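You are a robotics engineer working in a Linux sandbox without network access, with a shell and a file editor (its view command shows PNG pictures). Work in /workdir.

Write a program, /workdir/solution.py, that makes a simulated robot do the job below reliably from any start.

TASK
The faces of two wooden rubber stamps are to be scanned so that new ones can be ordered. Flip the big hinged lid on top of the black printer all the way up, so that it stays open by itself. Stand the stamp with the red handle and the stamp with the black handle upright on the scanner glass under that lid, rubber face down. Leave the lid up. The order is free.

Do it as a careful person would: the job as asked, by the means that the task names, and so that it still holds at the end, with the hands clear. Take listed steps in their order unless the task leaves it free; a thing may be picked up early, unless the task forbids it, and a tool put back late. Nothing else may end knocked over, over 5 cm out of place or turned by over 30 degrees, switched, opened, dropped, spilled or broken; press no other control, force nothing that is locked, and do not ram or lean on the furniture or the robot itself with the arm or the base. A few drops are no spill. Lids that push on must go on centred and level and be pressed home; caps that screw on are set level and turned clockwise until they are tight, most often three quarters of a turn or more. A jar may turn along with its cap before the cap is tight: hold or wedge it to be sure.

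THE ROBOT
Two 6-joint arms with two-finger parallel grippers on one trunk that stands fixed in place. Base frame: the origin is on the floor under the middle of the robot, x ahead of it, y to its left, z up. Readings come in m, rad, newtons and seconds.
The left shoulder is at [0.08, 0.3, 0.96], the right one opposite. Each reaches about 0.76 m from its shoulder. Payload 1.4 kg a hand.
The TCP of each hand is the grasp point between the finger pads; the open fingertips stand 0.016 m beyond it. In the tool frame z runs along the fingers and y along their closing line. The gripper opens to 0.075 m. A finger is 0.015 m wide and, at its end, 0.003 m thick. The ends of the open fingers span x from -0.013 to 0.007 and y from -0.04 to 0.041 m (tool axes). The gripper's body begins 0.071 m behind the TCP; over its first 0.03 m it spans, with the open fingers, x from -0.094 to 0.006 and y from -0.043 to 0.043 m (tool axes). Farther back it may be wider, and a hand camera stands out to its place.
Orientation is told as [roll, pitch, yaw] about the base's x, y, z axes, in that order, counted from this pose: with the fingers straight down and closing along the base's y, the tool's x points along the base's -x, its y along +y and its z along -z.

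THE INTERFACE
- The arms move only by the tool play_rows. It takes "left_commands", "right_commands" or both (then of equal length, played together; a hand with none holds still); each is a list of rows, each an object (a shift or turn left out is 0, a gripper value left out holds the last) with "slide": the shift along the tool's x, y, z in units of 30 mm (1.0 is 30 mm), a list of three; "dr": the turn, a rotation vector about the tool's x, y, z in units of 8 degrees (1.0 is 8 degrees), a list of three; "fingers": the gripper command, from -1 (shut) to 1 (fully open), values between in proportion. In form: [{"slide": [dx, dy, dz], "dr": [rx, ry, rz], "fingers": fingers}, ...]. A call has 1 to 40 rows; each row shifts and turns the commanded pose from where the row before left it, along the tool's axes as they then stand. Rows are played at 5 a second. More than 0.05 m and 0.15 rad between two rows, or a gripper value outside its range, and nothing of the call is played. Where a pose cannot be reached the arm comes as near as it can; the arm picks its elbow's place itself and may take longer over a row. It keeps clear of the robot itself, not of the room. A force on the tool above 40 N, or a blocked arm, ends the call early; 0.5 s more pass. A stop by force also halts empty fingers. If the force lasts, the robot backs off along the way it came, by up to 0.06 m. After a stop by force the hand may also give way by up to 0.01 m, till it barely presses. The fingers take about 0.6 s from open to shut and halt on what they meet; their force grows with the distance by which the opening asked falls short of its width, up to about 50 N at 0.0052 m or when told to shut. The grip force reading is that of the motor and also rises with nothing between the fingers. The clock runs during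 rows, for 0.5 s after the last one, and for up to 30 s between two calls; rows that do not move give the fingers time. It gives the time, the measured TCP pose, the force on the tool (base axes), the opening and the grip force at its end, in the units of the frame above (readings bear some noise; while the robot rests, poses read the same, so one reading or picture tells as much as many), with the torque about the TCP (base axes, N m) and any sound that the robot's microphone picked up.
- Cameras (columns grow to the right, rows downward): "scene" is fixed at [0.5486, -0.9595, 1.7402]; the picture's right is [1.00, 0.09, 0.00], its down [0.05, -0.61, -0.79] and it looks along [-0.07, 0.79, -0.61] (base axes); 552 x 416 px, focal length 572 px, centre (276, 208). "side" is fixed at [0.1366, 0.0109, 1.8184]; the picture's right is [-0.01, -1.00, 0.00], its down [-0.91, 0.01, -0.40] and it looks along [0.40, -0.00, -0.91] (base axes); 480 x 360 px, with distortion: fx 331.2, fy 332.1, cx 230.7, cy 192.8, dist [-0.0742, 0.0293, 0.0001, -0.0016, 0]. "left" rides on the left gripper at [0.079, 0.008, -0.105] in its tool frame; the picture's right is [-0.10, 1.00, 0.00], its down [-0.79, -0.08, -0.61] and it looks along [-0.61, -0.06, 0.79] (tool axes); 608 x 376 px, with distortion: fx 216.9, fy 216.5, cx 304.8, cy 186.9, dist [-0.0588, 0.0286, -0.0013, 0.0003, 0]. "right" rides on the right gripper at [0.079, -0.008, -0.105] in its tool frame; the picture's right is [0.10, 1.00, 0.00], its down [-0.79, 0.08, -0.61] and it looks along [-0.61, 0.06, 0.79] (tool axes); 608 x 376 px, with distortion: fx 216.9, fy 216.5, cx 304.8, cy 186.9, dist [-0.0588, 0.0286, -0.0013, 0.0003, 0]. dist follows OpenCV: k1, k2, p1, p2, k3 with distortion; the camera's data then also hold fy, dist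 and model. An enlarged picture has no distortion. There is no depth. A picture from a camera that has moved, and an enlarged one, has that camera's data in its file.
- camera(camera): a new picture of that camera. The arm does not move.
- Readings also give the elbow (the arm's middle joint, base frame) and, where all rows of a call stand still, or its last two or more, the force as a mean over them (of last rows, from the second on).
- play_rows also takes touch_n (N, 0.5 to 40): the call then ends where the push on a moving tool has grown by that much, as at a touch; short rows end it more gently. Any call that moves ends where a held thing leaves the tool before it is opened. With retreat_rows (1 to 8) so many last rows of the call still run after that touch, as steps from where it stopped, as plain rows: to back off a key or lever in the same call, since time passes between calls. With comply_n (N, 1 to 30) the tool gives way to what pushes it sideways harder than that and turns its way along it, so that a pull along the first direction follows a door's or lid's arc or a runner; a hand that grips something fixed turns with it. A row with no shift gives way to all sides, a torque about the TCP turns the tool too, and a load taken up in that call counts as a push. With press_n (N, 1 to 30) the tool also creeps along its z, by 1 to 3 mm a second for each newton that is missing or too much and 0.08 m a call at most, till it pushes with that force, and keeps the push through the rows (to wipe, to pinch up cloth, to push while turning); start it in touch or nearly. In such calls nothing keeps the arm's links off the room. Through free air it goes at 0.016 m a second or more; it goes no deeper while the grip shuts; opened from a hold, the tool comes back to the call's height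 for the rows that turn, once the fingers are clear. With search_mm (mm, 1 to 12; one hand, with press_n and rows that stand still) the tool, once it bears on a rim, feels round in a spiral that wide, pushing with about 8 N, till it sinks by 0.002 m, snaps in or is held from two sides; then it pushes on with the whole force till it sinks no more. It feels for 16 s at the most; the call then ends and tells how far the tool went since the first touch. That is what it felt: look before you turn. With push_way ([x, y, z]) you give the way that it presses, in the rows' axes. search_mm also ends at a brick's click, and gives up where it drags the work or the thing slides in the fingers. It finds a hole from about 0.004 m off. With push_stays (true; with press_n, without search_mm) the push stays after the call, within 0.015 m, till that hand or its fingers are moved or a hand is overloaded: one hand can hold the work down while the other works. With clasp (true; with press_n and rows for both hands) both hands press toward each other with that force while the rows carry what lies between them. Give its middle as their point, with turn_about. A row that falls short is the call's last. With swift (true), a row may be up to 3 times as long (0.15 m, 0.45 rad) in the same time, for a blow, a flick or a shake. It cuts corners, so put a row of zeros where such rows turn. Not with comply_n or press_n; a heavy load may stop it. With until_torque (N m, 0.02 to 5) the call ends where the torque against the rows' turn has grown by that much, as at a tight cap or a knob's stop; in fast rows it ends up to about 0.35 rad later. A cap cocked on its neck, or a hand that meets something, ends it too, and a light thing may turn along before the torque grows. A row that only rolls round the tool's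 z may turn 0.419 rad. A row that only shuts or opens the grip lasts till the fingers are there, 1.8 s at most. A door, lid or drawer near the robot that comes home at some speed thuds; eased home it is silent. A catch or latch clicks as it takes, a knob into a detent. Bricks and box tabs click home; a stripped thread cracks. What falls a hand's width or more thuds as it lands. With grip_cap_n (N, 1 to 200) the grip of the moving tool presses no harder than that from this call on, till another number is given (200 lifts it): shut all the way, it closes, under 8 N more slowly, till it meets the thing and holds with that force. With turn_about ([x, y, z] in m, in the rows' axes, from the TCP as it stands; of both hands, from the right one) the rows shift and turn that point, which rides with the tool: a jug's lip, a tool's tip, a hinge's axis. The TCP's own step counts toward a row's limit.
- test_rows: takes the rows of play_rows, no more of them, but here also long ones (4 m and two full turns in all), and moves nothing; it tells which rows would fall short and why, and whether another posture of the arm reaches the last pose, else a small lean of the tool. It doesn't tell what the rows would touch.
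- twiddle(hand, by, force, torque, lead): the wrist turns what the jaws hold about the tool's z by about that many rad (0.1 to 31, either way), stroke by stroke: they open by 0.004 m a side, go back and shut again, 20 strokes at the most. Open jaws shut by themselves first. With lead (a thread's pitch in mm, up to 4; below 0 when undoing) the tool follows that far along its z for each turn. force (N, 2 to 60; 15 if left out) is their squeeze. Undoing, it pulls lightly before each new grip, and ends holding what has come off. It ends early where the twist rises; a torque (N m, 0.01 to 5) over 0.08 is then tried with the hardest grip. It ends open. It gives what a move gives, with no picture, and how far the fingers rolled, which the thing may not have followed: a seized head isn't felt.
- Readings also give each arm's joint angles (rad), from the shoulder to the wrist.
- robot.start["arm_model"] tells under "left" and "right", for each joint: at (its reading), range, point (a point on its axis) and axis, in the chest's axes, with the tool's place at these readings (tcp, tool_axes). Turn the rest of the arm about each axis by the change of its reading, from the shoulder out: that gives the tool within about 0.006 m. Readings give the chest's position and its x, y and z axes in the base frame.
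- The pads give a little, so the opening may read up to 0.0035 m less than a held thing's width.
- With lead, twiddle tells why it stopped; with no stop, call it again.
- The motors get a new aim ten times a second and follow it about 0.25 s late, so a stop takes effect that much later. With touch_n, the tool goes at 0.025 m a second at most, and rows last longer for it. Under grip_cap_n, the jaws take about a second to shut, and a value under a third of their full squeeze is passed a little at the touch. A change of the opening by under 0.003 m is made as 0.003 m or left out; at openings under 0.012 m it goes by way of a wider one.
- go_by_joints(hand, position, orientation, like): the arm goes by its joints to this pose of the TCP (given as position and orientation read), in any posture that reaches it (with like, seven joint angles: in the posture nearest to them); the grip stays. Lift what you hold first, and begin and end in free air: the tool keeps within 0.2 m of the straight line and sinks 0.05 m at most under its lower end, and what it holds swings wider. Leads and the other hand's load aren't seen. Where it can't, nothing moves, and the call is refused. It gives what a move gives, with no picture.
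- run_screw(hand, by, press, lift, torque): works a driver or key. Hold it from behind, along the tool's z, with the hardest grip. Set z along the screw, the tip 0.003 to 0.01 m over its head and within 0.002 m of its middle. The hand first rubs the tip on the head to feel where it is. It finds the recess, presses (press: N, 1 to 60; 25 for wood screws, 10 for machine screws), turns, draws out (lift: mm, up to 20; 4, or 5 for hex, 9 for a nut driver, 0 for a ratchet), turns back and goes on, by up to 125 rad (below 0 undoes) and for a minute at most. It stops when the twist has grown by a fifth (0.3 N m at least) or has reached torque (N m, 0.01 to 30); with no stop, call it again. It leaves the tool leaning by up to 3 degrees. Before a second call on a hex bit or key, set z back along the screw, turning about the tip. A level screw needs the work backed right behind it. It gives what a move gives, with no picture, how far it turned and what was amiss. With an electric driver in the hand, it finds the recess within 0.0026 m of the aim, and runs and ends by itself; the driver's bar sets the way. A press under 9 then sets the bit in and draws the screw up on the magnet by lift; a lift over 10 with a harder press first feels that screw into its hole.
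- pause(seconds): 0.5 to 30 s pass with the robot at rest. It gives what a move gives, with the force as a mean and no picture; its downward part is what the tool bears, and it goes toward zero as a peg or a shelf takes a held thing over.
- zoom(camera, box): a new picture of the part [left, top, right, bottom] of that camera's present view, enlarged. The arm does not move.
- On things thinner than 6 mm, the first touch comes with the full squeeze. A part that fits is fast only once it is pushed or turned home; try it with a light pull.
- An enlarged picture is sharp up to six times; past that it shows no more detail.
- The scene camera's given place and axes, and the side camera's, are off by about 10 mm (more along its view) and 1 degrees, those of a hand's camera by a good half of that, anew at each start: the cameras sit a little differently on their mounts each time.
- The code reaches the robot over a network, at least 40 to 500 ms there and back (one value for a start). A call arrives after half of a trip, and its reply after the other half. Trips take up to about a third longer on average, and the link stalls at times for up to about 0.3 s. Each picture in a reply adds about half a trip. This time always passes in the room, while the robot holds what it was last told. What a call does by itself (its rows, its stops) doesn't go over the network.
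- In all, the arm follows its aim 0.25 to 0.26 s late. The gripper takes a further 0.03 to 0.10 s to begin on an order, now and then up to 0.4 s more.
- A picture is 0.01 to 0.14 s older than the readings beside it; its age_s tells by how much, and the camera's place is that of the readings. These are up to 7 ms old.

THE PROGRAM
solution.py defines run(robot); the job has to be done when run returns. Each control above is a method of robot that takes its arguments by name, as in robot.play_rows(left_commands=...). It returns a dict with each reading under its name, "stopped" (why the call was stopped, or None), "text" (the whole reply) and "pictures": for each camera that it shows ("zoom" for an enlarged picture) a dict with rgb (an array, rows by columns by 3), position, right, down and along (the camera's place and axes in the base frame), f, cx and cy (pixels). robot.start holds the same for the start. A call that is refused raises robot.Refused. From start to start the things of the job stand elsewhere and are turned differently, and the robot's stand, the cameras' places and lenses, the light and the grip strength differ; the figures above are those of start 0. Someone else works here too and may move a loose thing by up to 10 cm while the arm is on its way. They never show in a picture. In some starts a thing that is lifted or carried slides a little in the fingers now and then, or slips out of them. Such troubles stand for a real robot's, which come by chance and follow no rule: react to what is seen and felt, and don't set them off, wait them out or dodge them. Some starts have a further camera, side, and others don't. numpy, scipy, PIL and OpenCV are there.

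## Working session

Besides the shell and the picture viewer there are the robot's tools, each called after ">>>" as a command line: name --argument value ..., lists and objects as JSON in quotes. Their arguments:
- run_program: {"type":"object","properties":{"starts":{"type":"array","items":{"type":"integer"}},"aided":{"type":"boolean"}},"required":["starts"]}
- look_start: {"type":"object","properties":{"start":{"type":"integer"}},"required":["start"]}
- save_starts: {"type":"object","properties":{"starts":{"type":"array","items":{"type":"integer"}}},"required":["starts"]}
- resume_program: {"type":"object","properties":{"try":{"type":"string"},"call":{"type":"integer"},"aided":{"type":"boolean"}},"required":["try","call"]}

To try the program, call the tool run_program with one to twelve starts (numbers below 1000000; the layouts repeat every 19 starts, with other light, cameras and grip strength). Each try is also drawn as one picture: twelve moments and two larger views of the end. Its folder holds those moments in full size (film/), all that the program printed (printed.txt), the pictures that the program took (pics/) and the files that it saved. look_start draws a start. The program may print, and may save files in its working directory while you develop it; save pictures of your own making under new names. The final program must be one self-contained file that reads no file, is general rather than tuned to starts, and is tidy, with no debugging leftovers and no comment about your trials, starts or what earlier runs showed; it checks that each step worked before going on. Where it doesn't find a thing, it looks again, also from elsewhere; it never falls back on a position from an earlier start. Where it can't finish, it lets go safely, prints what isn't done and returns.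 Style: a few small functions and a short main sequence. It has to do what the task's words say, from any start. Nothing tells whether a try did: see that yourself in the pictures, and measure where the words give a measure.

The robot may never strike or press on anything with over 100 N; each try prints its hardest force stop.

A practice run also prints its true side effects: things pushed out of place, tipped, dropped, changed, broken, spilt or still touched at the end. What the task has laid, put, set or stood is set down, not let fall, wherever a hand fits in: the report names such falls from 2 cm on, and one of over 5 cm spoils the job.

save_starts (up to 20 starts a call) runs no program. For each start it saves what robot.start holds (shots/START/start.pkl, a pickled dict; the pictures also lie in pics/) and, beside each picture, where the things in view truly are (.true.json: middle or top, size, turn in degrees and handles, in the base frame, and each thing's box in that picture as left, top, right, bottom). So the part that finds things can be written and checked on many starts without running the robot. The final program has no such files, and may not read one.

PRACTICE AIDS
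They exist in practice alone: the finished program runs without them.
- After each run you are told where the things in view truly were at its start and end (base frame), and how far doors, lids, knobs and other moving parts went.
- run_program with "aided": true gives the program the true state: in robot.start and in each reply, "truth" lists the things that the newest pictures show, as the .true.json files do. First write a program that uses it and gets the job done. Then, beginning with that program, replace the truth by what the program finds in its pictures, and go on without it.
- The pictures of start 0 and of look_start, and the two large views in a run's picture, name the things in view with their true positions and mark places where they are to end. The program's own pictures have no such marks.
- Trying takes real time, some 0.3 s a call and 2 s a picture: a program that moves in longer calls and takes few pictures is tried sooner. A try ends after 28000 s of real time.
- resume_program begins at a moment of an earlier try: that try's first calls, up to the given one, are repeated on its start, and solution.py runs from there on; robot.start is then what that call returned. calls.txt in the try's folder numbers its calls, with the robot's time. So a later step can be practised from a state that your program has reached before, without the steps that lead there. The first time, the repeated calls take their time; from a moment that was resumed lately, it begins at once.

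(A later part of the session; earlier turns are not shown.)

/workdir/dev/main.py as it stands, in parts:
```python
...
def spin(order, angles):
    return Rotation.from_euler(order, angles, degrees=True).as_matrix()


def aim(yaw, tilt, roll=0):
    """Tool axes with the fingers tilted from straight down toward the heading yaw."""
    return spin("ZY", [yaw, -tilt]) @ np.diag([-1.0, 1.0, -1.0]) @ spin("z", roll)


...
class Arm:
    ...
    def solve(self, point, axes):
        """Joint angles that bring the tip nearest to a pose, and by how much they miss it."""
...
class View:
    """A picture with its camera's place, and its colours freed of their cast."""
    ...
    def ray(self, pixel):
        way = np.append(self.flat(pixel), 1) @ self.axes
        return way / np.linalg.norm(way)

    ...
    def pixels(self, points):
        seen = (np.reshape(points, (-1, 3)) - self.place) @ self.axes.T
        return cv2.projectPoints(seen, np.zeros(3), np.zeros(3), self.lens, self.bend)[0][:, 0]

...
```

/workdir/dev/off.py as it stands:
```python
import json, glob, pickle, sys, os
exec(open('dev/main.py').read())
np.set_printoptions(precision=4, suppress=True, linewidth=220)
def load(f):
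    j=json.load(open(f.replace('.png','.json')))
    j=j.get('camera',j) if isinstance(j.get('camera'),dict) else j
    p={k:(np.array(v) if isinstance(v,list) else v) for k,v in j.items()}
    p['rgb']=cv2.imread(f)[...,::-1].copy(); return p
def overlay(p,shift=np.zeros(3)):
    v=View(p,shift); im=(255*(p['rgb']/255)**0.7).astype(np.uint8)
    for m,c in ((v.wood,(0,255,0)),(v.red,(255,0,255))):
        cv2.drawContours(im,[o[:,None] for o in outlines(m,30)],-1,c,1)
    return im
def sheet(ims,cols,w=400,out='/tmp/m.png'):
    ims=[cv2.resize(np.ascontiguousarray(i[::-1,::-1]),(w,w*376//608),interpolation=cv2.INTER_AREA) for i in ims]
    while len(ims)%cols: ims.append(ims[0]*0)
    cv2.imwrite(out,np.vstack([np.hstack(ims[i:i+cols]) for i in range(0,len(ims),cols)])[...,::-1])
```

```bash
cd /workdir; cat > /tmp/t30.py <<'E'
exec(open('dev/off.py').read())
import re
s=pickle.load(open('shots/0/start.pkl','rb'))
P=np.array(s['left_position']); A=spin("xyz", np.degrees(s['left_orientation']))@aim(0,0)
c=s['pictures']['left']; C=np.array([c['right'],c['down'],c['along']])
mp=(np.array(c['position'])-P)@A; mA=C@A
print(mp,mA)
seen={}
for d in sorted(glob.glob('runs/0[2-9]*_start*')):
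    st=int(d.split('start')[1])
    fs=sorted(glob.glob(d+'/pics/00[1-9]_left.png'))
    if not fs: continue
    p=load(fs[0])
    if abs(p['along'][2]-0.2147)>0.1: continue
    seen[st]=fs[0]
out=[]
for st,f in sorted(seen.items()):
    p=load(f); view=View(p,np.zeros(3))
    axes=view.axes.T@mA; place=view.place-axes@mp
    tips = place + np.array([[0.005, -0.039, 0.016], [0.005, 0.039, 0.016]]) @ axes.T
    across=[];px=[]
    for u, v in view.pixels(tips).astype(int):
        window = view.rgb[v - 30:v + 30, u - 30:u + 30, 1]
        rows, columns = np.nonzero(window < (np.median(window[0]) + window.min()) / 2)
        end = rows <= rows.min() + 2
        q=[u - 30 + columns[end].mean(), v - 30 + rows.min()]
        px+= [q[0]-u,q[1]-v]
        way = view.ray(q)
        across.append(np.eye(3) - np.outer(way, way))
    shift = np.linalg.solve(sum(across), sum(a @ (tip - view.place) for a, tip in zip(across, tips)))
    res=np.linalg.norm(across[0] @ (tips[0] - view.place - shift))
    print(st,np.round(1000*view.axes@shift,1),'n %.1f res %.2f'%(1000*np.linalg.norm(shift),1000*res),np.round(px,0), 'f',p['f'])
    out.append(np.r_[view.axes@shift,res])
out=np.array(out)*1000
print(out.mean(0),out.std(0),len(out))
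E
python /tmp/t30.py
```

```text
[ 0.079   0.0061 -0.105 ] [[-0.0961  0.9953  0.0005]
 [-0.7863 -0.0756 -0.6133]
 [-0.6104 -0.0592  0.7899]]
0 [ 1.9  0.  -9.3] n 9.5 res 0.05 [ 2.  2. -6.  2.] f 216.9
1 [ 3.3 -1.2 -0.4] n 3.5 res 0.10 [-4.  3. -4.  2.] f 216.9
2 [ 4.3 -0.2 -3.6] n 5.6 res 0.16 [-4.  2. -7.  1.] f 216.9
3 [  5.8   0.8 -10.5] n 12.0 res 0.04 [ -3.   1. -12.   1.] f 216.9
12 [8.3 1.5 8.8] n 12.2 res 0.19 [-16.  -3.  -9.  -4.] f 216.9
36 [ 1.2 -3.6 -8. ] n 8.9 res 0.02 [ 2.  7. -4.  7.] f 216.9
40 [-0.5 -2.  -3.1] n 3.7 res 0.52 [3. 5. 0. 3.] f 216.9
42 [2.2 2.  7.7] n 8.2 res 0.15 [-6. -3.  1. -5.] f 216.9
43 [2.9 6.7 9. ] n 11.6 res 0.04 [ -7. -11.   0. -13.] f 216.9
44 [ 5.8  2.3 -2.5] n 6.7 res 0.09 [-6. -2. -9. -3.] f 216.9
45 [-1.9 -1.2  5.2] n 5.7 res 0.03 [2. 2. 6. 1.] f 216.9
46 [ 5.7 -5.1  2.8] n 8.1 res 0.24 [-9.  8. -7.  8.] f 216.9
47 [ 6.1 -1.5  5. ] n 8.1 res 0.28 [-10.   3.  -7.   1.] f 216.9
48 [ 0.6 -2.7  5.3] n 6.0 res 0.33 [-2.  4.  2.  4.] f 216.9
49 [ 4.5 -2.   9.7] n 10.9 res 0.16 [-10.   3.  -2.   1.] f 216.9
50 [-2.2  3.9  0.7] n 4.5 res 0.00 [ 4. -5.  4. -6.] f 216.9
51 [-1.1  1.1 -0.4] n 1.6 res 0.40 [ 3.  0.  2. -2.] f 216.9
53 [-1.2  1.  10.5] n 10.6 res 0.11 [-2. -2.  8. -4.] f 216.9
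57 [ 4.9  7.5 -3.6] n 9.6 res 0.37 [ -5.  -9.  -8. -11.] f 216.9
58 [ -5.2  -2.6 -11.1] n 12.5 res 0.04 [12.  6.  4.  6.] f 216.9
59 [-4.2 -5.6  5. ] n 8.6 res 0.05 [ 6.  9. 10.  8.] f 216.9
60 [1.1 0.9 3.7] n 4.0 res 0.03 [-2. -1.  1. -2.] f 216.9
61 [ 6.   0.  -6.3] n 8.7 res 0.22 [ -5.   2. -11.   1.] f 216.9
62 [ 1.5 -3.9  4. ] n 5.8 res 0.35 [-3.  7.  0.  5.] f 216.9
63 [-2.6 -1.  -2.4] n 3.7 res 0.16 [6. 3. 4. 2.] f 216.9
64 [-2.1  1.4  2.2] n 3.4 res 0.33 [ 3. -1.  5. -3.] f 216.9
65 [ 1.8 -0.4 -1.7] n 2.6 res 0.12 [-1.  2. -3.  1.] f 216.9
66 [4.7 3.4 1.7] n 6.0 res 0.29 [-7. -4. -6. -6.] f 216.9
67 [ 4.9 -3.   7.6] n 9.5 res 0.38 [-10.   4.  -4.   4.] f 216.9
68 [-2.5 -4.3 -7.9] n 9.3 res 0.01 [8. 8. 1. 8.] f 216.9
69 [ 4.3 -3.6 -3. ] n 6.4 res 0.47 [-4.  6. -7.  7.] f 216.9
70 [-0.1 -0.3 -6.3] n 6.3 res 0.11 [ 4.  2. -2.  2.] f 216.9
71 [3.1 2.8 1.4] n 4.4 res 0.31 [-4. -3. -4. -5.] f 216.9
72 [ 3.4  3.  -2.7] n 5.3 res 0.09 [-3. -3. -6. -4.] f 216.9
73 [-0.4 -1.2  8.9] n 9.0 res 0.18 [-2.  2.  6.  0.] f 216.9
74 [ 2.4 -2.1 -1.1] n 3.4 res 0.20 [-2.  4. -3.  4.] f 216.9
75 [-3.  -2.1 11. ] n 11.6 res 0.15 [ 1.  3. 11.  1.] f 216.9
1001 [ 7.3 -4.  12. ] n 14.6 res 0.13 [-16.   6.  -6.   4.] f 216.9
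1002 [ 0.9  1.6 -8. ] n 8.2 res 0.25 [ 3.  0. -4. -1.] f 216.9
1003 [-4.1 -1.7  4.3] n 6.2 res 0.01 [6. 3. 9. 2.] f 216.9
1004 [0.8 7.9 0.3] n 7.9 res 0.06 [ -0. -11.  -0. -12.] f 216.9
2000 [ 1.7 -0.9 14.2] n 14.4 res 0.32 [-9.  1.  5. -2.] f 216.9
2001 [-1.7 -1.6  2.8] n 3.7 res 0.03 [2. 3. 5. 2.] f 216.9
2002 [ 2.4 -6.7  7.6] n 10.4 res 0.30 [-6. 11.  0.  9.] f 216.9
2003 [-0.6 -2.5 -1. ] n 2.7 res 0.14 [2. 5. 1. 4.] f 216.9
2004 [7.4 1.9 8.4] n 11.3 res 0.74 [-14.  -2.  -7.  -6.] f 216.9
2005 [-3.3 -3.6  3.8] n 6.1 res 0.05 [4. 6. 8. 5.] f 216.9
2006 [ 8.9 -2.2  6.2] n 11.1 res 0.38 [-16.   3. -11.   3.] f 216.9
2007 [ 3.7  3.  11.3] n 12.3 res 0.33 [-10.  -5.   0.  -8.] f 216.9
2008 [ 3.6 -3.9  7.6] n 9.3 res 0.56 [-8.  7. -2.  4.] f 216.9
2009 [  6.5   2.6 -10.6] n 12.7 res 0.28 [ -4.  -1. -13.  -2.] f 216.9
2010 [ 0.7 -0.8 12.7] n 12.7 res 0.23 [-6.  0.  6. -1.] f 216.9
2011 [-0.1 -5.3 -3.3] n 6.2 res 0.57 [ 2. 10. -0.  8.] f 216.9
2500 [2.2 2.4 4.2] n 5.3 res 0.24 [-4. -3. -1. -5.] f 216.9
2501 [ 3.1 -1.8  8.6] n 9.4 res 0.19 [-8.  3. -0.  1.] f 216.9
2502 [-0.8 -0.2 13. ] n 13.0 res 0.24 [-3. -1.  8. -2.] f 216.9
2503 [ 5.5 -2.3 10.5] n 12.1 res 0.16 [-12.   3.  -3.   2.] f 216.9
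2506 [ -0.7 -11.6  -3.7] n 12.2 res 0.35 [ 4. 19.  0. 18.] f 216.9
2510 [13.8 -1.6  0.2] n 13.9 res 0.26 [-20.   3. -20.   3.] f 216.9
3000 [-1.8 -5.1 -1.7] n 5.6 res 0.20 [4. 9. 3. 8.] f 216.9
3001 [ 1.3 -5.8 -1.2] n 6.1 res 0.19 [-0. 10. -2.  9.] f 216.9
3002 [ 4.1 -2.2  2.6] n 5.3 res 0.04 [-6.  4. -4.  3.] f 216.9
3003 [-3.5 -2.6 -3.2] n 5.4 res 0.13 [7. 5. 5. 5.] f 216.9
3004 [ 0.7 -0.4 -5.4] n 5.4 res 0.13 [ 2.  2. -2.  2.] f 216.9
3005 [-3.8  5.1 -3. ] n 7.0 res 0.09 [ 8. -6.  5. -7.] f 216.9
3006 [-5.  -0.9 -3.4] n 6.1 res 0.49 [10.  2.  7.  3.] f 216.9
3007 [ 6.2 -4.9 -4.6] n 9.2 res 0.26 [ -6.   9. -10.   8.] f 216.9
3008 [  9.2  -6.5 -11.4] n 16.0 res 0.44 [ -8.  12. -17.  11.] f 216.9
3009 [-0.1 -1.6  3.7] n 4.1 res 0.01 [-0.  3.  3.  2.] f 216.9
3010 [-8.2 -4.1 -5.2] n 10.5 res 0.28 [15.  8. 11.  7.] f 216.9
3011 [-2.4  1.1 14.1] n 14.4 res 0.01 [-1. -3. 12. -5.] f 216.9
3012 [ 3.5 -2.  21.3] n 21.7 res 0.15 [-15.   1.   6.  -1.] f 216.9
3013 [ 1.6 -5.9  0.7] n 6.2 res 0.50 [-2.  9. -1. 10.] f 216.9
3014 [  0.1   3.6 -10.2] n 10.9 res 0.62 [ 5. -2. -4. -4.] f 216.9
3015 [-5.3 -3.2 10.1] n 11.8 res 0.20 [ 5.  5. 14.  3.] f 216.9
3016 [10.7  1.7 -0.1] n 10.9 res 0.31 [-15.  -2. -16.  -2.] f 216.9
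3017 [7.6 1.2 4.2] n 8.8 res 0.25 [-12.  -1. -10.  -3.] f 216.9
3018 [-2.7 -2.7  1.2] n 4.0 res 0.74 [5. 6. 5. 3.] f 216.9
[ 1.7041 -0.9954  1.7458  0.2255] [4.1064 3.3556 6.9779 0.1721] 78
```

```bash
cd /workdir; sed -n 108,184p runs/047_start3015/calls.txt | tr '\n' ';'; python - <<'E'
from PIL import Image
fs=['141_left','142_zoom','146_left','150_left','155_left','156_zoom','166_left','167_zoom','169_left','170_zoom','173_left','174_zoom','176_left','177_zoom','178_zoom','193_left']
ims=[Image.open(f'runs/047_start3015/pics/{f}.png').convert('RGB').resize((380,235)).rotate(180) for f in fs]
W=Image.new('RGB',(380*4,235*4))
for i,m in enumerate(ims): W.paste(m,(380*(i%4),235*(i//4)))
W.save('/tmp/m.png')
E
```

```text
108 174.1 s play_rows;109 174.4 s camera;110 174.8 s zoom;111 178.2 s play_rows;112 178.4 s camera;113 178.8 s zoom;114 179.3 s zoom;115 183.5 s play_rows;116 183.8 s camera;117 184.2 s zoom;118 186.4 s play_rows;119 188.2 s play_rows;120 188.4 s camera;121 188.8 s zoom;122 190.7 s play_rows;123 192.2 s play_rows;124 192.5 s camera;125 192.9 s zoom;126 194.6 s play_rows;127 196.2 s play_rows;128 196.4 s camera;129 196.8 s zoom;130 198.9 s play_rows;131 200.7 s play_rows;132 201.9 s play_rows;133 205.6 s play_rows;134 207.2 s play_rows;135 209.5 s play_rows;136 210.5 s play_rows;137 213.0 s play_rows;138 213.3 s camera;139 213.7 s zoom;140 215.6 s play_rows;141 215.9 s camera;142 216.3 s zoom;143 218.9 s play_rows;144 219.1 s camera;145 219.5 s zoom;146 222.4 s play_rows;147 222.7 s camera;148 223.1 s zoom;149 223.6 s zoom;150 227.0 s play_rows;151 227.3 s camera;152 227.7 s zoom;153 229.9 s play_rows;154 231.4 s play_rows;155 231.7 s camera;156 232.1 s zoom;157 233.9 s play_rows;158 235.7 s play_rows;159 235.9 s camera;160 236.4 s zoom;161 238.1 s play_rows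;162 239.7 s play_rows;163 239.9 s camera;164 240.3 s zoom;165 242.4 s play_rows;166 244.0 s play_rows;167 245.2 s play_rows;168 247.9 s play_rows;169 252.1 s play_rows;170 254.0 s play_rows;171 254.3 s camera;172 254.7 s zoom;173 258.1 s play_rows;174 260.6 s play_rows;175 261.8 s play_rows;176 262.8 s play_rows;177 264.1 s play_rows;178 266.7 s play_rows;179 268.1 s play_rows;180 270.7 s play_rows;181 271.0 s camera;182 271.4 s zoom;183 271.9 s zoom;184 275.1 s play_rows;
```

View /tmp/m.png

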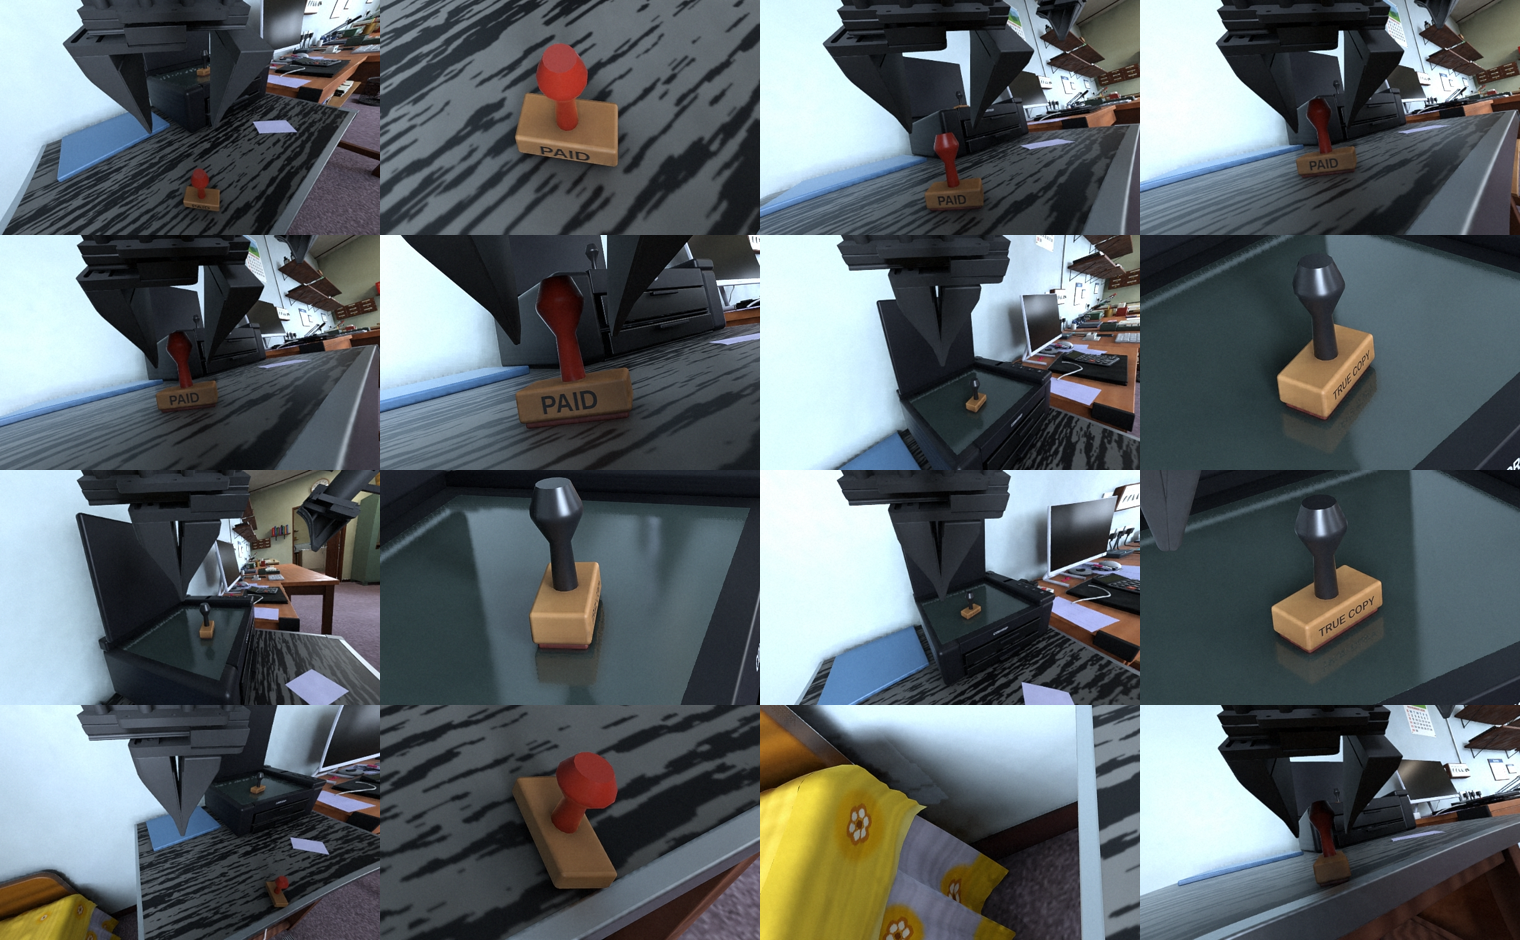

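```bash
cd /workdir; cat > solution.py <<'E'
def run(robot):
    s = robot.start
    print(s["t"], s["left_position"], s["left_orientation"], s["left_gripper_width"], s["left_gripper_force"], s["stopped"], s["text"][:500])
    r = robot.camera(camera="left")
    print([t for t in r.get("truth", []) if "stamp" in t["name"]])
E
```

```text
(no output)
```

>>> resume_program --try "047_start3015" --call 132 --aided true

```text
start 3015: the program ran to its end; ended at 202 s after 1 calls; force stops 0; side effects: paid stamp is still touched; picture: runs/049_start3015/film.png
truly, at the start (base frame, m): scanner lid middle [0.664, -0.12, 0.855], turned to -0.0 degrees (shut 0.0, open 88.0); paid stamp middle [0.402, 0.121, 0.754], turned -138.0 degrees; scanner glass top [0.663, -0.12, 0.842], turned -90.0 degrees; true copy stamp middle [0.499, 0.304, 0.754], turned -42.0 degrees; printer power key middle [0.561, -0.304, 0.864], slid to -0.0 (shut 0.0, open 0.002); printer copy key middle [0.587, -0.304, 0.864], slid to -0.0 (shut 0.0, open 0.002); printer test page key middle [0.613, -0.304, 0.864], slid to -0.0 (shut 0.0, open 0.002); printer output flap middle [0.535, -0.152, 0.787], turned to 0.0 degrees (shut 0.0, open 88.0); paper slip middle [0.424, -0.145, 0.72], its own corners [[0.415, -0.195, 0.72], [0.474, -0.13, 0.72], [0.434, -0.094, 0.72], [0.375, -0.159, 0.72]], 100% lying open; printer head cleaning key middle [0.639, -0.304, 0.864], slid to -0.0 (shut 0.0, open 0.002); handwritten note middle [0.545, -0.454, 0.75], its own corners [[0.452, -0.502, 0.75], [0.626, -0.521, 0.75], [0.638, -0.406, 0.75], [0.464, -0.388, 0.75]], 100% lying open; paper cassette middle [0.609, -0.152, 0.734], slid to 0.0 (shut 0.0, open 0.165); wad of copy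 paper middle [0.623, -0.152, 0.733], turned -90.0 degrees; power strip switch middle [0.667, -0.481, 0.783], turned to 12.0 degrees (shut -12.0, open 12.0); usb lead middle [0.544, -0.593, 0.768]; printer middle [0.681, -0.152, 0.794], turned -90.0 degrees
truly, at the end (base frame, m): scanner lid middle [0.783, -0.119, 0.987], turned to 88.0 degrees (shut 0.0, open 88.0); paid stamp middle [0.403, 0.122, 0.78], turned -138.0 degrees; scanner glass top [0.669, -0.118, 0.842], turned -91.0 degrees; true copy stamp middle [0.622, -0.095, 0.876], turned -77.0 degrees; printer power key middle [0.564, -0.3, 0.864], slid to -0.0 (shut 0.0, open 0.002); printer copy key middle [0.59, -0.301, 0.864], slid to -0.0 (shut 0.0, open 0.002); printer test page key middle [0.616, -0.301, 0.864], slid to -0.0 (shut 0.0, open 0.002); paper slip middle [0.424, -0.145, 0.72], its own corners [[0.415, -0.195, 0.72], [0.474, -0.13, 0.72], [0.434, -0.094, 0.72], [0.375, -0.159, 0.72]], 100% lying open; printer head cleaning key middle [0.642, -0.302, 0.864], slid to -0.0 (shut 0.0, open 0.002); printer output flap middle [0.541, -0.148, 0.787], turned to 0.0 degrees (shut 0.0, open 88.0); handwritten note middle [0.545, -0.454, 0.75], its own corners [[0.452, -0.502, 0.75], [0.626, -0.521, 0.75], [0.638, -0.406, 0.75], [0.464, -0.388, 0.75]], 100% lying open; document folder middle [0.72, 0.19, 0.726], turned 3.0 degrees; paper cassette middle [0.614, -0.149, 0.734], slid to 0.0 (shut 0.0, open 0.165); wad of copy paper middle [0.628, -0.149, 0.733], turned -91.0 degrees; usb lead middle [0.544, -0.593, 0.768]; power strip switch middle [0.667, -0.481, 0.783], turned to 12.0 degrees (shut -12.0, open 12.0)
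truly, parts that move: scanner lid turns from 0 (shut) to 88 (open) degrees: -0 at the start, -0 to 88 on the way, 88 at the end; printer power key slides from 0 (shut) to 2 (open) mm: -0 at the start, -0 to -0 on the way, -0 at the end; printer copy key slides from 0 (shut) to 2 (open) mm: -0 at the start, -0 to -0 on the way, -0 at the end; printer test page key slides from 0 (shut) to 2 (open) mm: -0 at the start, -0 to -0 on the way, -0 at the end; printer output flap turns from 0 (shut) to 88 (open) degrees: 0 at the start, 0 to 0 on the way, 0 at the end; printer head cleaning key slides from 0 (shut) to 2 (open) mm: -0 at the start, -0 to -0 on the way, -0 at the end; paper cassette slides from 0 (shut) to 165 (open) mm: 0 at the start, 0 to 0 on the way, 0 at the end; power strip switch turns from -12 (shut) to 12 (open) degrees: 12 at the start, 12 to 12 on the way, 12 at the end
201.9 [0.3962, 0.1211, 0.8043] [0.009, -1.042, -0.525] 0.0228 21.1 None t: 201.9
left_position: [0.3962, 0.1211, 0.8043]
left_orientation: [0.009, -1.042, -0.525]
left_ft_force: [1.8, -2.1, -5.9]
left_ft_torque: [-0.05, -0.07, 0.06]
left_gripper_width: 0.0228
left_gripper_force: 21.1
left_joint angles: [0.478, 0.389, 0.0, 2.688, -0.977, 1.539, -0.024]
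left_elbow: [0.167, 0.2449, 1.204]
right_position: [0.3779, -0.3203, 0.9995]
right_orientation: [0.009, -0.644, -0.007]
right_ft_force: [0.5, -0.3, 0.6]
right_ft_torque: [-0.05, -0.06, 0.03]
right_gripper_width: 0.0
ri
[{'name': 'paid stamp', 'centre': [0.403, 0.122, 0.78], 'size': [0.052, 0.026, 0.068], 'yaw': -138.0, 'tilt': 2, 'foot_top_z': [0.745, 0.814]}, {'name': 'true copy stamp', 'centre': [0.622, -0.095, 0.876], 'size': [0.052, 0.026, 0.068], 'yaw': -77.0, 'tilt': 0, 'foot_top_z': [0.842, 0.91]}]
```

>>> resume_program --try "047_start3015" --call 133 --aided true

```text
start 3015: the program ran to its end; ended at 205 s after 1 calls; force stops 0; side effects: paid stamp is still touched; picture: runs/050_start3015/film.png
truly, at the start (base frame, m): scanner lid middle [0.664, -0.12, 0.855], turned to -0.0 degrees (shut 0.0, open 88.0); paid stamp middle [0.402, 0.121, 0.754], turned -138.0 degrees; scanner glass top [0.663, -0.12, 0.842], turned -90.0 degrees; true copy stamp middle [0.499, 0.304, 0.754], turned -42.0 degrees; printer power key middle [0.561, -0.304, 0.864], slid to -0.0 (shut 0.0, open 0.002); printer copy key middle [0.587, -0.304, 0.864], slid to -0.0 (shut 0.0, open 0.002); printer test page key middle [0.613, -0.304, 0.864], slid to -0.0 (shut 0.0, open 0.002); printer output flap middle [0.535, -0.152, 0.787], turned to 0.0 degrees (shut 0.0, open 88.0); paper slip middle [0.424, -0.145, 0.72], its own corners [[0.415, -0.195, 0.72], [0.474, -0.13, 0.72], [0.434, -0.094, 0.72], [0.375, -0.159, 0.72]], 100% lying open; printer head cleaning key middle [0.639, -0.304, 0.864], slid to -0.0 (shut 0.0, open 0.002); handwritten note middle [0.545, -0.454, 0.75], its own corners [[0.452, -0.502, 0.75], [0.626, -0.521, 0.75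], [0.638, -0.406, 0.75], [0.464, -0.388, 0.75]], 100% lying open; paper cassette middle [0.609, -0.152, 0.734], slid to 0.0 (shut 0.0, open 0.165); wad of copy paper middle [0.623, -0.152, 0.733], turned -90.0 degrees; power strip switch middle [0.667, -0.481, 0.783], turned to 12.0 degrees (shut -12.0, open 12.0); usb lead middle [0.544, -0.593, 0.768]; printer middle [0.681, -0.152, 0.794], turned -90.0 degrees
truly, at the end (base frame, m): scanner lid middle [0.783, -0.119, 0.987], turned to 88.0 degrees (shut 0.0, open 88.0); paid stamp middle [0.381, 0.133, 0.908], turned -137.0 degrees; scanner glass top [0.669, -0.118, 0.842], turned -91.0 degrees; true copy stamp middle [0.622, -0.095, 0.876], turned -77.0 degrees; printer power key middle [0.564, -0.3, 0.864], slid to -0.0 (shut 0.0, open 0.002); printer copy key middle [0.59, -0.301, 0.864], slid to -0.0 (shut 0.0, open 0.002); printer test page key middle [0.616, -0.301, 0.864], slid to -0.0 (shut 0.0, open 0.002); printer head cleaning key middle [0.642, -0.302, 0.864], slid to -0.0 (shut 0.0, open 0.002); printer output flap middle [0.541, -0.148, 0.787], turned to 0.0 degrees (shut 0.0, open 88.0); handwritten note middle [0.545, -0.454, 0.75], its own corners [[0.452, -0.502, 0.75], [0.626, -0.521, 0.75], [0.638, -0.406, 0.75], [0.464, -0.388, 0.75]], 100% lying open; paper slip middle [0.424, -0.145, 0.72], its own corners [[0.415, -0.195, 0.72], [0.474, -0.13, 0.72], [0.434, -0.094, 0.72], [0.375, -0.159, 0.72]], 100% lying open; usb lead middle [0.544, -0.593, 0.768]; paper cassette middle [0.614, -0.149, 0.734], slid to 0.0 (shut 0.0, open 0.165); power strip switch middle [0.667, -0.481, 0.783], turned to 12.0 degrees (shut -12.0, open 12.0); document folder middle [0.72, 0.19, 0.726], turned 3.0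 degrees; wad of copy paper middle [0.628, -0.149, 0.733], turned -91.0 degrees
truly, parts that move: scanner lid turns from 0 (shut) to 88 (open) degrees: -0 at the start, -0 to 88 on the way, 88 at the end; printer power key slides from 0 (shut) to 2 (open) mm: -0 at the start, -0 to -0 on the way, -0 at the end; printer copy key slides from 0 (shut) to 2 (open) mm: -0 at the start, -0 to -0 on the way, -0 at the end; printer test page key slides from 0 (shut) to 2 (open) mm: -0 at the start, -0 to -0 on the way, -0 at the end; printer output flap turns from 0 (shut) to 88 (open) degrees: 0 at the start, 0 to 0 on the way, 0 at the end; printer head cleaning key slides from 0 (shut) to 2 (open) mm: -0 at the start, -0 to -0 on the way, -0 at the end; paper cassette slides from 0 (shut) to 165 (open) mm: 0 at the start, 0 to 0 on the way, 0 at the end; power strip switch turns from -12 (shut) to 12 (open) degrees: 12 at the start, 12 to 12 on the way, 12 at the end
204.6 [0.3767, 0.132, 0.9365] [0.009, -1.026, -0.525] 0.0232 21.8 None t: 204.6
left_position: [0.3767, 0.132, 0.9365]
left_orientation: [0.009, -1.026, -0.525]
left_ft_force: [1.1, -0.3, -4.3]
left_ft_torque: [-0.05, -0.07, 0.0]
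left_gripper_width: 0.0232
left_gripper_force: 21.8
left_joint angles: [0.475, -0.26, 0.0, 2.552, -0.176, 1.536, -0.026]
left_elbow: [0.018, 0.3219, 1.215]
right_position: [0.3779, -0.3203, 0.9995]
right_orientation: [0.009, -0.644, -0.007]
right_ft_force: [0.5, -0.3, 0.6]
right_ft_torque: [-0.05, -0.06, 0.03]
right_gripper_width: 0.0
righ
[{'name': 'paid stamp', 'centre': [0.381, 0.133, 0.908], 'size': [0.052, 0.026, 0.068], 'yaw': -137.0, 'tilt': 3, 'foot_top_z': [0.872, 0.943]}, {'name': 'true copy stamp', 'centre': [0.622, -0.095, 0.876], 'size': [0.052, 0.026, 0.068], 'yaw': -77.0, 'tilt': 0, 'foot_top_z': [0.842, 0.91]}]
```

```bash
cd /workdir; cp dev/main.py solution.py; ls -d runs/049* runs/05*
```

```text
runs/049_start3015
runs/050_start3015
```

```bash
cd /workdir; for d in runs/0[2-4]*; do if [ -f $d/log.txt ]; then a=$(grep -c "== carry False" $d/log.txt); b=$(grep -c "== carry True" $d/log.txt); c=$(grep -ci "left the\|slipped\|leaves\|slid" $d/log.txt); t=$(grep -c " piv " $d/log.txt); echo "$d F$a T$b slip$c aided$([ $t -gt 0 ] && echo 1 || echo 0) calls$(wc -l < $d/calls.txt)"; else echo "$d nolog calls$(wc -l < $d/calls.txt)"; fi; done | awk '{printf "%s; ", substr($0,6)} END {print ""}' | sed 's/_start/:/g' | cut -c1-9000
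```

```text
020:0 F3 T1 slip0 aided1 calls225; 020:2 F0 T2 slip0 aided1 calls155; 021:0 F0 T0 slip0 aided1 calls130; 021:1 F0 T0 slip0 aided1 calls132; 021:12 F0 T0 slip1 aided1 calls152; 021:3 F0 T0 slip0 aided1 calls134; 021:36 F0 T0 slip0 aided1 calls240; 022:36 F0 T0 slip0 aided0 calls87; 023:12 F0 T0 slip0 aided0 calls120; 024:12 nolog calls35; 025:36 F0 T0 slip0 aided1 calls146; 025:40 F0 T0 slip0 aided1 calls144; 025:42 F0 T0 slip0 aided1 calls180; 025:43 F0 T0 slip0 aided1 calls147; 025:44 F0 T0 slip0 aided1 calls145; 025:45 F0 T0 slip0 aided1 calls145; 025:46 F0 T0 slip0 aided1 calls166; 025:47 F0 T0 slip0 aided1 calls159; 026:46 F0 T0 slip0 aided1 calls151; 026:48 F0 T0 slip0 aided1 calls152; 026:49 F0 T0 slip0 aided1 calls157; 026:50 F0 T0 slip0 aided1 calls177; 026:51 F0 T0 slip0 aided1 calls150; 026:53 F0 T0 slip0 aided1 calls158; 027:50 nolog calls143; 028:50 F0 T0 slip0 aided1 calls148; 028:57 F0 T0 slip0 aided1 calls145; 028:58 F0 T0 slip0 aided1 calls153; 028:59 F0 T0 slip0 aided1 calls157; 028:60 F0 T0 slip0 aided1 calls157; 028:61 F0 T0 slip0 aided1 calls150; 028:62 F0 T0 slip0 aided1 calls145; 028:63 F0 T0 slip0 aided1 calls149; 028:64 F0 T0 slip0 aided1 calls161; 028:65 F0 T0 slip0 aided1 calls148; 028:66 F0 T0 slip0 aided1 calls166; 028:67 F0 T0 slip0 aided1 calls152; 029:1001 F0 T0 slip0 aided0 calls144; 029:1002 F0 T0 slip0 aided0 calls149; 029:1003 F0 T0 slip0 aided0 calls149; 029:1004 F0 T0 slip0 aided0 calls155; 029:68 F0 T0 slip0 aided0 calls212; 029:69 F0 T0 slip0 aided0 calls146; 029:70 F0 T0 slip0 aided0 calls156; 029:71 F0 T0 slip0 aided0 calls147; 029:72 F0 T0 slip0 aided0 calls153; 029:73 F0 T0 slip0 aided0 calls155; 029:74 F0 T0 slip0 aided0 calls142; 029:75 F0 T0 slip0 aided0 calls159; 030:57 F2 T1 slip0 aided1 calls231; 030:58 F2 T1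 slip0 aided1 calls196; 030:62 F2 T1 slip0 aided1 calls191; 030:69 F2 T1 slip0 aided1 calls185; 030:72 F2 T1 slip0 aided1 calls194; 030:75 F2 T1 slip0 aided1 calls201; 031:2000 nolog calls174; 031:2001 nolog calls153; 031:2002 nolog calls160; 031:2003 nolog calls150; 031:2004 nolog calls172; 031:2005 nolog calls152; 031:2006 nolog calls159; 031:2007 nolog calls150; 031:2008 nolog calls162; 031:2009 nolog calls145; 031:2010 nolog calls158; 031:2011 nolog calls163; 032:2000 F0 T2 slip0 aided1 calls165; 032:2008 F0 T2 slip0 aided1 calls161; 033:2008 nolog calls40; 034:2008 nolog calls40; 035:2008 nolog calls148; 036:2008 nolog calls235; 037:2008 nolog calls123; 038:2008 nolog calls194; 039:2008 nolog calls256; 040:2007 nolog calls78; 040:2008 nolog calls115; 040:62 nolog calls109; 040:69 nolog calls87; 040:75 nolog calls113; 041:2000 F0 T2 slip0 aided1 calls147; 041:2007 F0 T2 slip1 aided1 calls136; 041:2008 F0 T2 slip0 aided1 calls158; 041:62 F0 T2 slip0 aided1 calls147; 041:69 F0 T2 slip1 aided1 calls138; 041:75 F0 T2 slip0 aided1 calls164; 042:2008 F0 T2 slip0 aided1 calls240; 042:2500 F0 T0 slip0 aided1 calls161; 042:2501 F0 T2 slip1 aided1 calls135; 042:2502 F0 T2 slip0 aided1 calls148; 042:2503 F0 T2 slip0 aided1 calls135; 042:75 F0 T2 slip0 aided1 calls162; 043:2500 nolog calls97; 044:2008 nolog calls282; 044:2500 nolog calls285; 045:2007 F0 T2 slip0 aided1 calls135; 045:2008 F0 T2 slip3 aided1 calls155; 045:2500 F0 T2 slip3 aided1 calls158; 045:2503 F0 T2 slip0 aided1 calls136; 045:2506 F0 T2 slip0 aided1 calls140; 045:2510 F0 T2 slip0 aided1 calls148; 046:3000 nolog calls137; 046:3001 nolog calls150; 046:3002 nolog calls152; 046:3003 nolog calls154; 046:3004 nolog calls155; 046:3005 nolog calls163; 046:3006 nolog calls147; 046:3007 nolog calls147; 046:3008 nolog calls153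; 046:3009 nolog calls155; 047:3010 nolog calls151; 047:3011 nolog calls171; 047:3012 nolog calls345; 047:3013 nolog calls158; 047:3014 nolog calls155; 047:3015 nolog calls184; 047:3016 nolog calls136; 047:3017 nolog calls144; 047:3018 nolog calls154; 048:3011 F0 T2 slip0 aided1 calls168; 048:3012 F8 T0 slip1 aided1 calls344; 048:3015 F0 T2 slip2 aided1 calls152; 049:3015 nolog calls133; 
```

```bash
cd /workdir; cat > solution.py <<'E'
def run(robot):
    s = robot.start
    print(s["t"], s["left_position"], s["left_gripper_width"], s["stopped"], [l for l in s["text"].splitlines() if not l.startswith(("left_", "right_", "chest"))])
E
python - <<'E'
import pickle, numpy as np
s=pickle.load(open('/workdir/shots/0/start.pkl','rb'))
print(np.round(s['arm_model']['left']['range'],2))
E
```

```text
[[-2.58  3.02]
 [-1.54  2.06]
 [ 0.    0.  ]
 [ 0.03  3.05]
 [-1.54  1.54]
 [ 0.03  3.11]
 [-2.06  2.06]]
```

>>> resume_program --try "047_start3015" --call 133

```text
start 3015: the program ran to its end; ended at 205 s after 0 calls; force stops 0; side effects: paid stamp is still touched; picture: runs/051_start3015/film.png
truly, at the start (base frame, m): scanner lid middle [0.664, -0.12, 0.855], turned to -0.0 degrees (shut 0.0, open 88.0); paid stamp middle [0.402, 0.121, 0.754], turned -138.0 degrees; scanner glass top [0.663, -0.12, 0.842], turned -90.0 degrees; true copy stamp middle [0.499, 0.304, 0.754], turned -42.0 degrees; printer power key middle [0.561, -0.304, 0.864], slid to -0.0 (shut 0.0, open 0.002); printer copy key middle [0.587, -0.304, 0.864], slid to -0.0 (shut 0.0, open 0.002); printer test page key middle [0.613, -0.304, 0.864], slid to -0.0 (shut 0.0, open 0.002); printer output flap middle [0.535, -0.152, 0.787], turned to 0.0 degrees (shut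 0.0, open 88.0); paper slip middle [0.424, -0.145, 0.72], its own corners [[0.415, -0.195, 0.72], [0.474, -0.13, 0.72], [0.434, -0.094, 0.72], [0.375, -0.159, 0.72]], 100% lying open; printer head cleaning key middle [0.639, -0.304, 0.864], slid to -0.0 (shut 0.0, open 0.002); handwritten note middle [0.545, -0.454, 0.75], its own corners [[0.452, -0.502, 0.75], [0.626, -0.521, 0.75], [0.638, -0.406, 0.75], [0.464, -0.388, 0.75]], 100% lying open; paper cassette middle [0.609, -0.152, 0.734], slid to 0.0 (shut 0.0, open 0.165); wad of copy paper middle [0.623, -0.152, 0.733], turned -90.0 degrees; power strip switch middle [0.667, -0.481, 0.783], turned to 12.0 degrees (shut -12.0, open 12.0); usb lead middle [0.544, -0.593, 0.768]; printer middle [0.681, -0.152, 0.794], turned -90.0 degrees
truly, at the end (base frame, m): scanner lid middle [0.783, -0.119, 0.987], turned to 88.0 degrees (shut 0.0, open 88.0); paid stamp middle [0.381, 0.133, 0.908], turned -137.0 degrees; scanner glass top [0.669, -0.118, 0.842], turned -91.0 degrees; true copy stamp middle [0.622, -0.095, 0.876], turned -77.0 degrees; printer power key middle [0.564, -0.3, 0.864], slid to -0.0 (shut 0.0, open 0.002); printer copy key middle [0.59, -0.301, 0.864], slid to -0.0 (shut 0.0, open 0.002); printer test page key middle [0.616, -0.301, 0.864], slid to -0.0 (shut 0.0, open 0.002); printer head cleaning key middle [0.642, -0.302, 0.864], slid to -0.0 (shut 0.0, open 0.002); printer output flap middle [0.541, -0.148, 0.787], turned to 0.0 degrees (shut 0.0, open 88.0); handwritten note middle [0.545, -0.454, 0.75], its own corners [[0.452, -0.502, 0.75], [0.626, -0.521, 0.75], [0.638, -0.406, 0.75], [0.464, -0.388, 0.75]], 100% lying open; paper slip middle [0.424, -0.145, 0.72], its own corners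 [[0.415, -0.195, 0.72], [0.474, -0.13, 0.72], [0.434, -0.094, 0.72], [0.375, -0.159, 0.72]], 100% lying open; usb lead middle [0.544, -0.593, 0.768]; paper cassette middle [0.614, -0.149, 0.734], slid to 0.0 (shut 0.0, open 0.165); power strip switch middle [0.667, -0.481, 0.783], turned to 12.0 degrees (shut -12.0, open 12.0); document folder middle [0.72, 0.19, 0.726], turned 3.0 degrees; wad of copy paper middle [0.628, -0.149, 0.733], turned -91.0 degrees
truly, parts that move: scanner lid turns from 0 (shut) to 88 (open) degrees: -0 at the start, -0 to 88 on the way, 88 at the end; printer power key slides from 0 (shut) to 2 (open) mm: -0 at the start, -0 to -0 on the way, -0 at the end; printer copy key slides from 0 (shut) to 2 (open) mm: -0 at the start, -0 to -0 on the way, -0 at the end; printer test page key slides from 0 (shut) to 2 (open) mm: -0 at the start, -0 to -0 on the way, -0 at the end; printer output flap turns from 0 (shut) to 88 (open) degrees: 0 at the start, 0 to 0 on the way, 0 at the end; printer head cleaning key slides from 0 (shut) to 2 (open) mm: -0 at the start, -0 to -0 on the way, -0 at the end; paper cassette slides from 0 (shut) to 165 (open) mm: 0 at the start, 0 to 0 on the way, 0 at the end; power strip switch turns from -12 (shut) to 12 (open) degrees: 12 at the start, 12 to 12 on the way, 12 at the end
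204.6 [0.3767, 0.132, 0.9365] 0.0232 None ['t: 204.6', "left joints allow a turn about the tool's z of: [2.094, -2.094]"]
```

```bash
cd /workdir; cp dev/main.py solution.py; ls runs/047_start3015/film
```

```text
00_0s.png
01_21s.png
02_37s.png
03_57s.png
04_74s.png
05_97s.png
06_122s.png
07_146s.png
08_175s.png
09_206s.png
10_244s.png
11_275s.png
```

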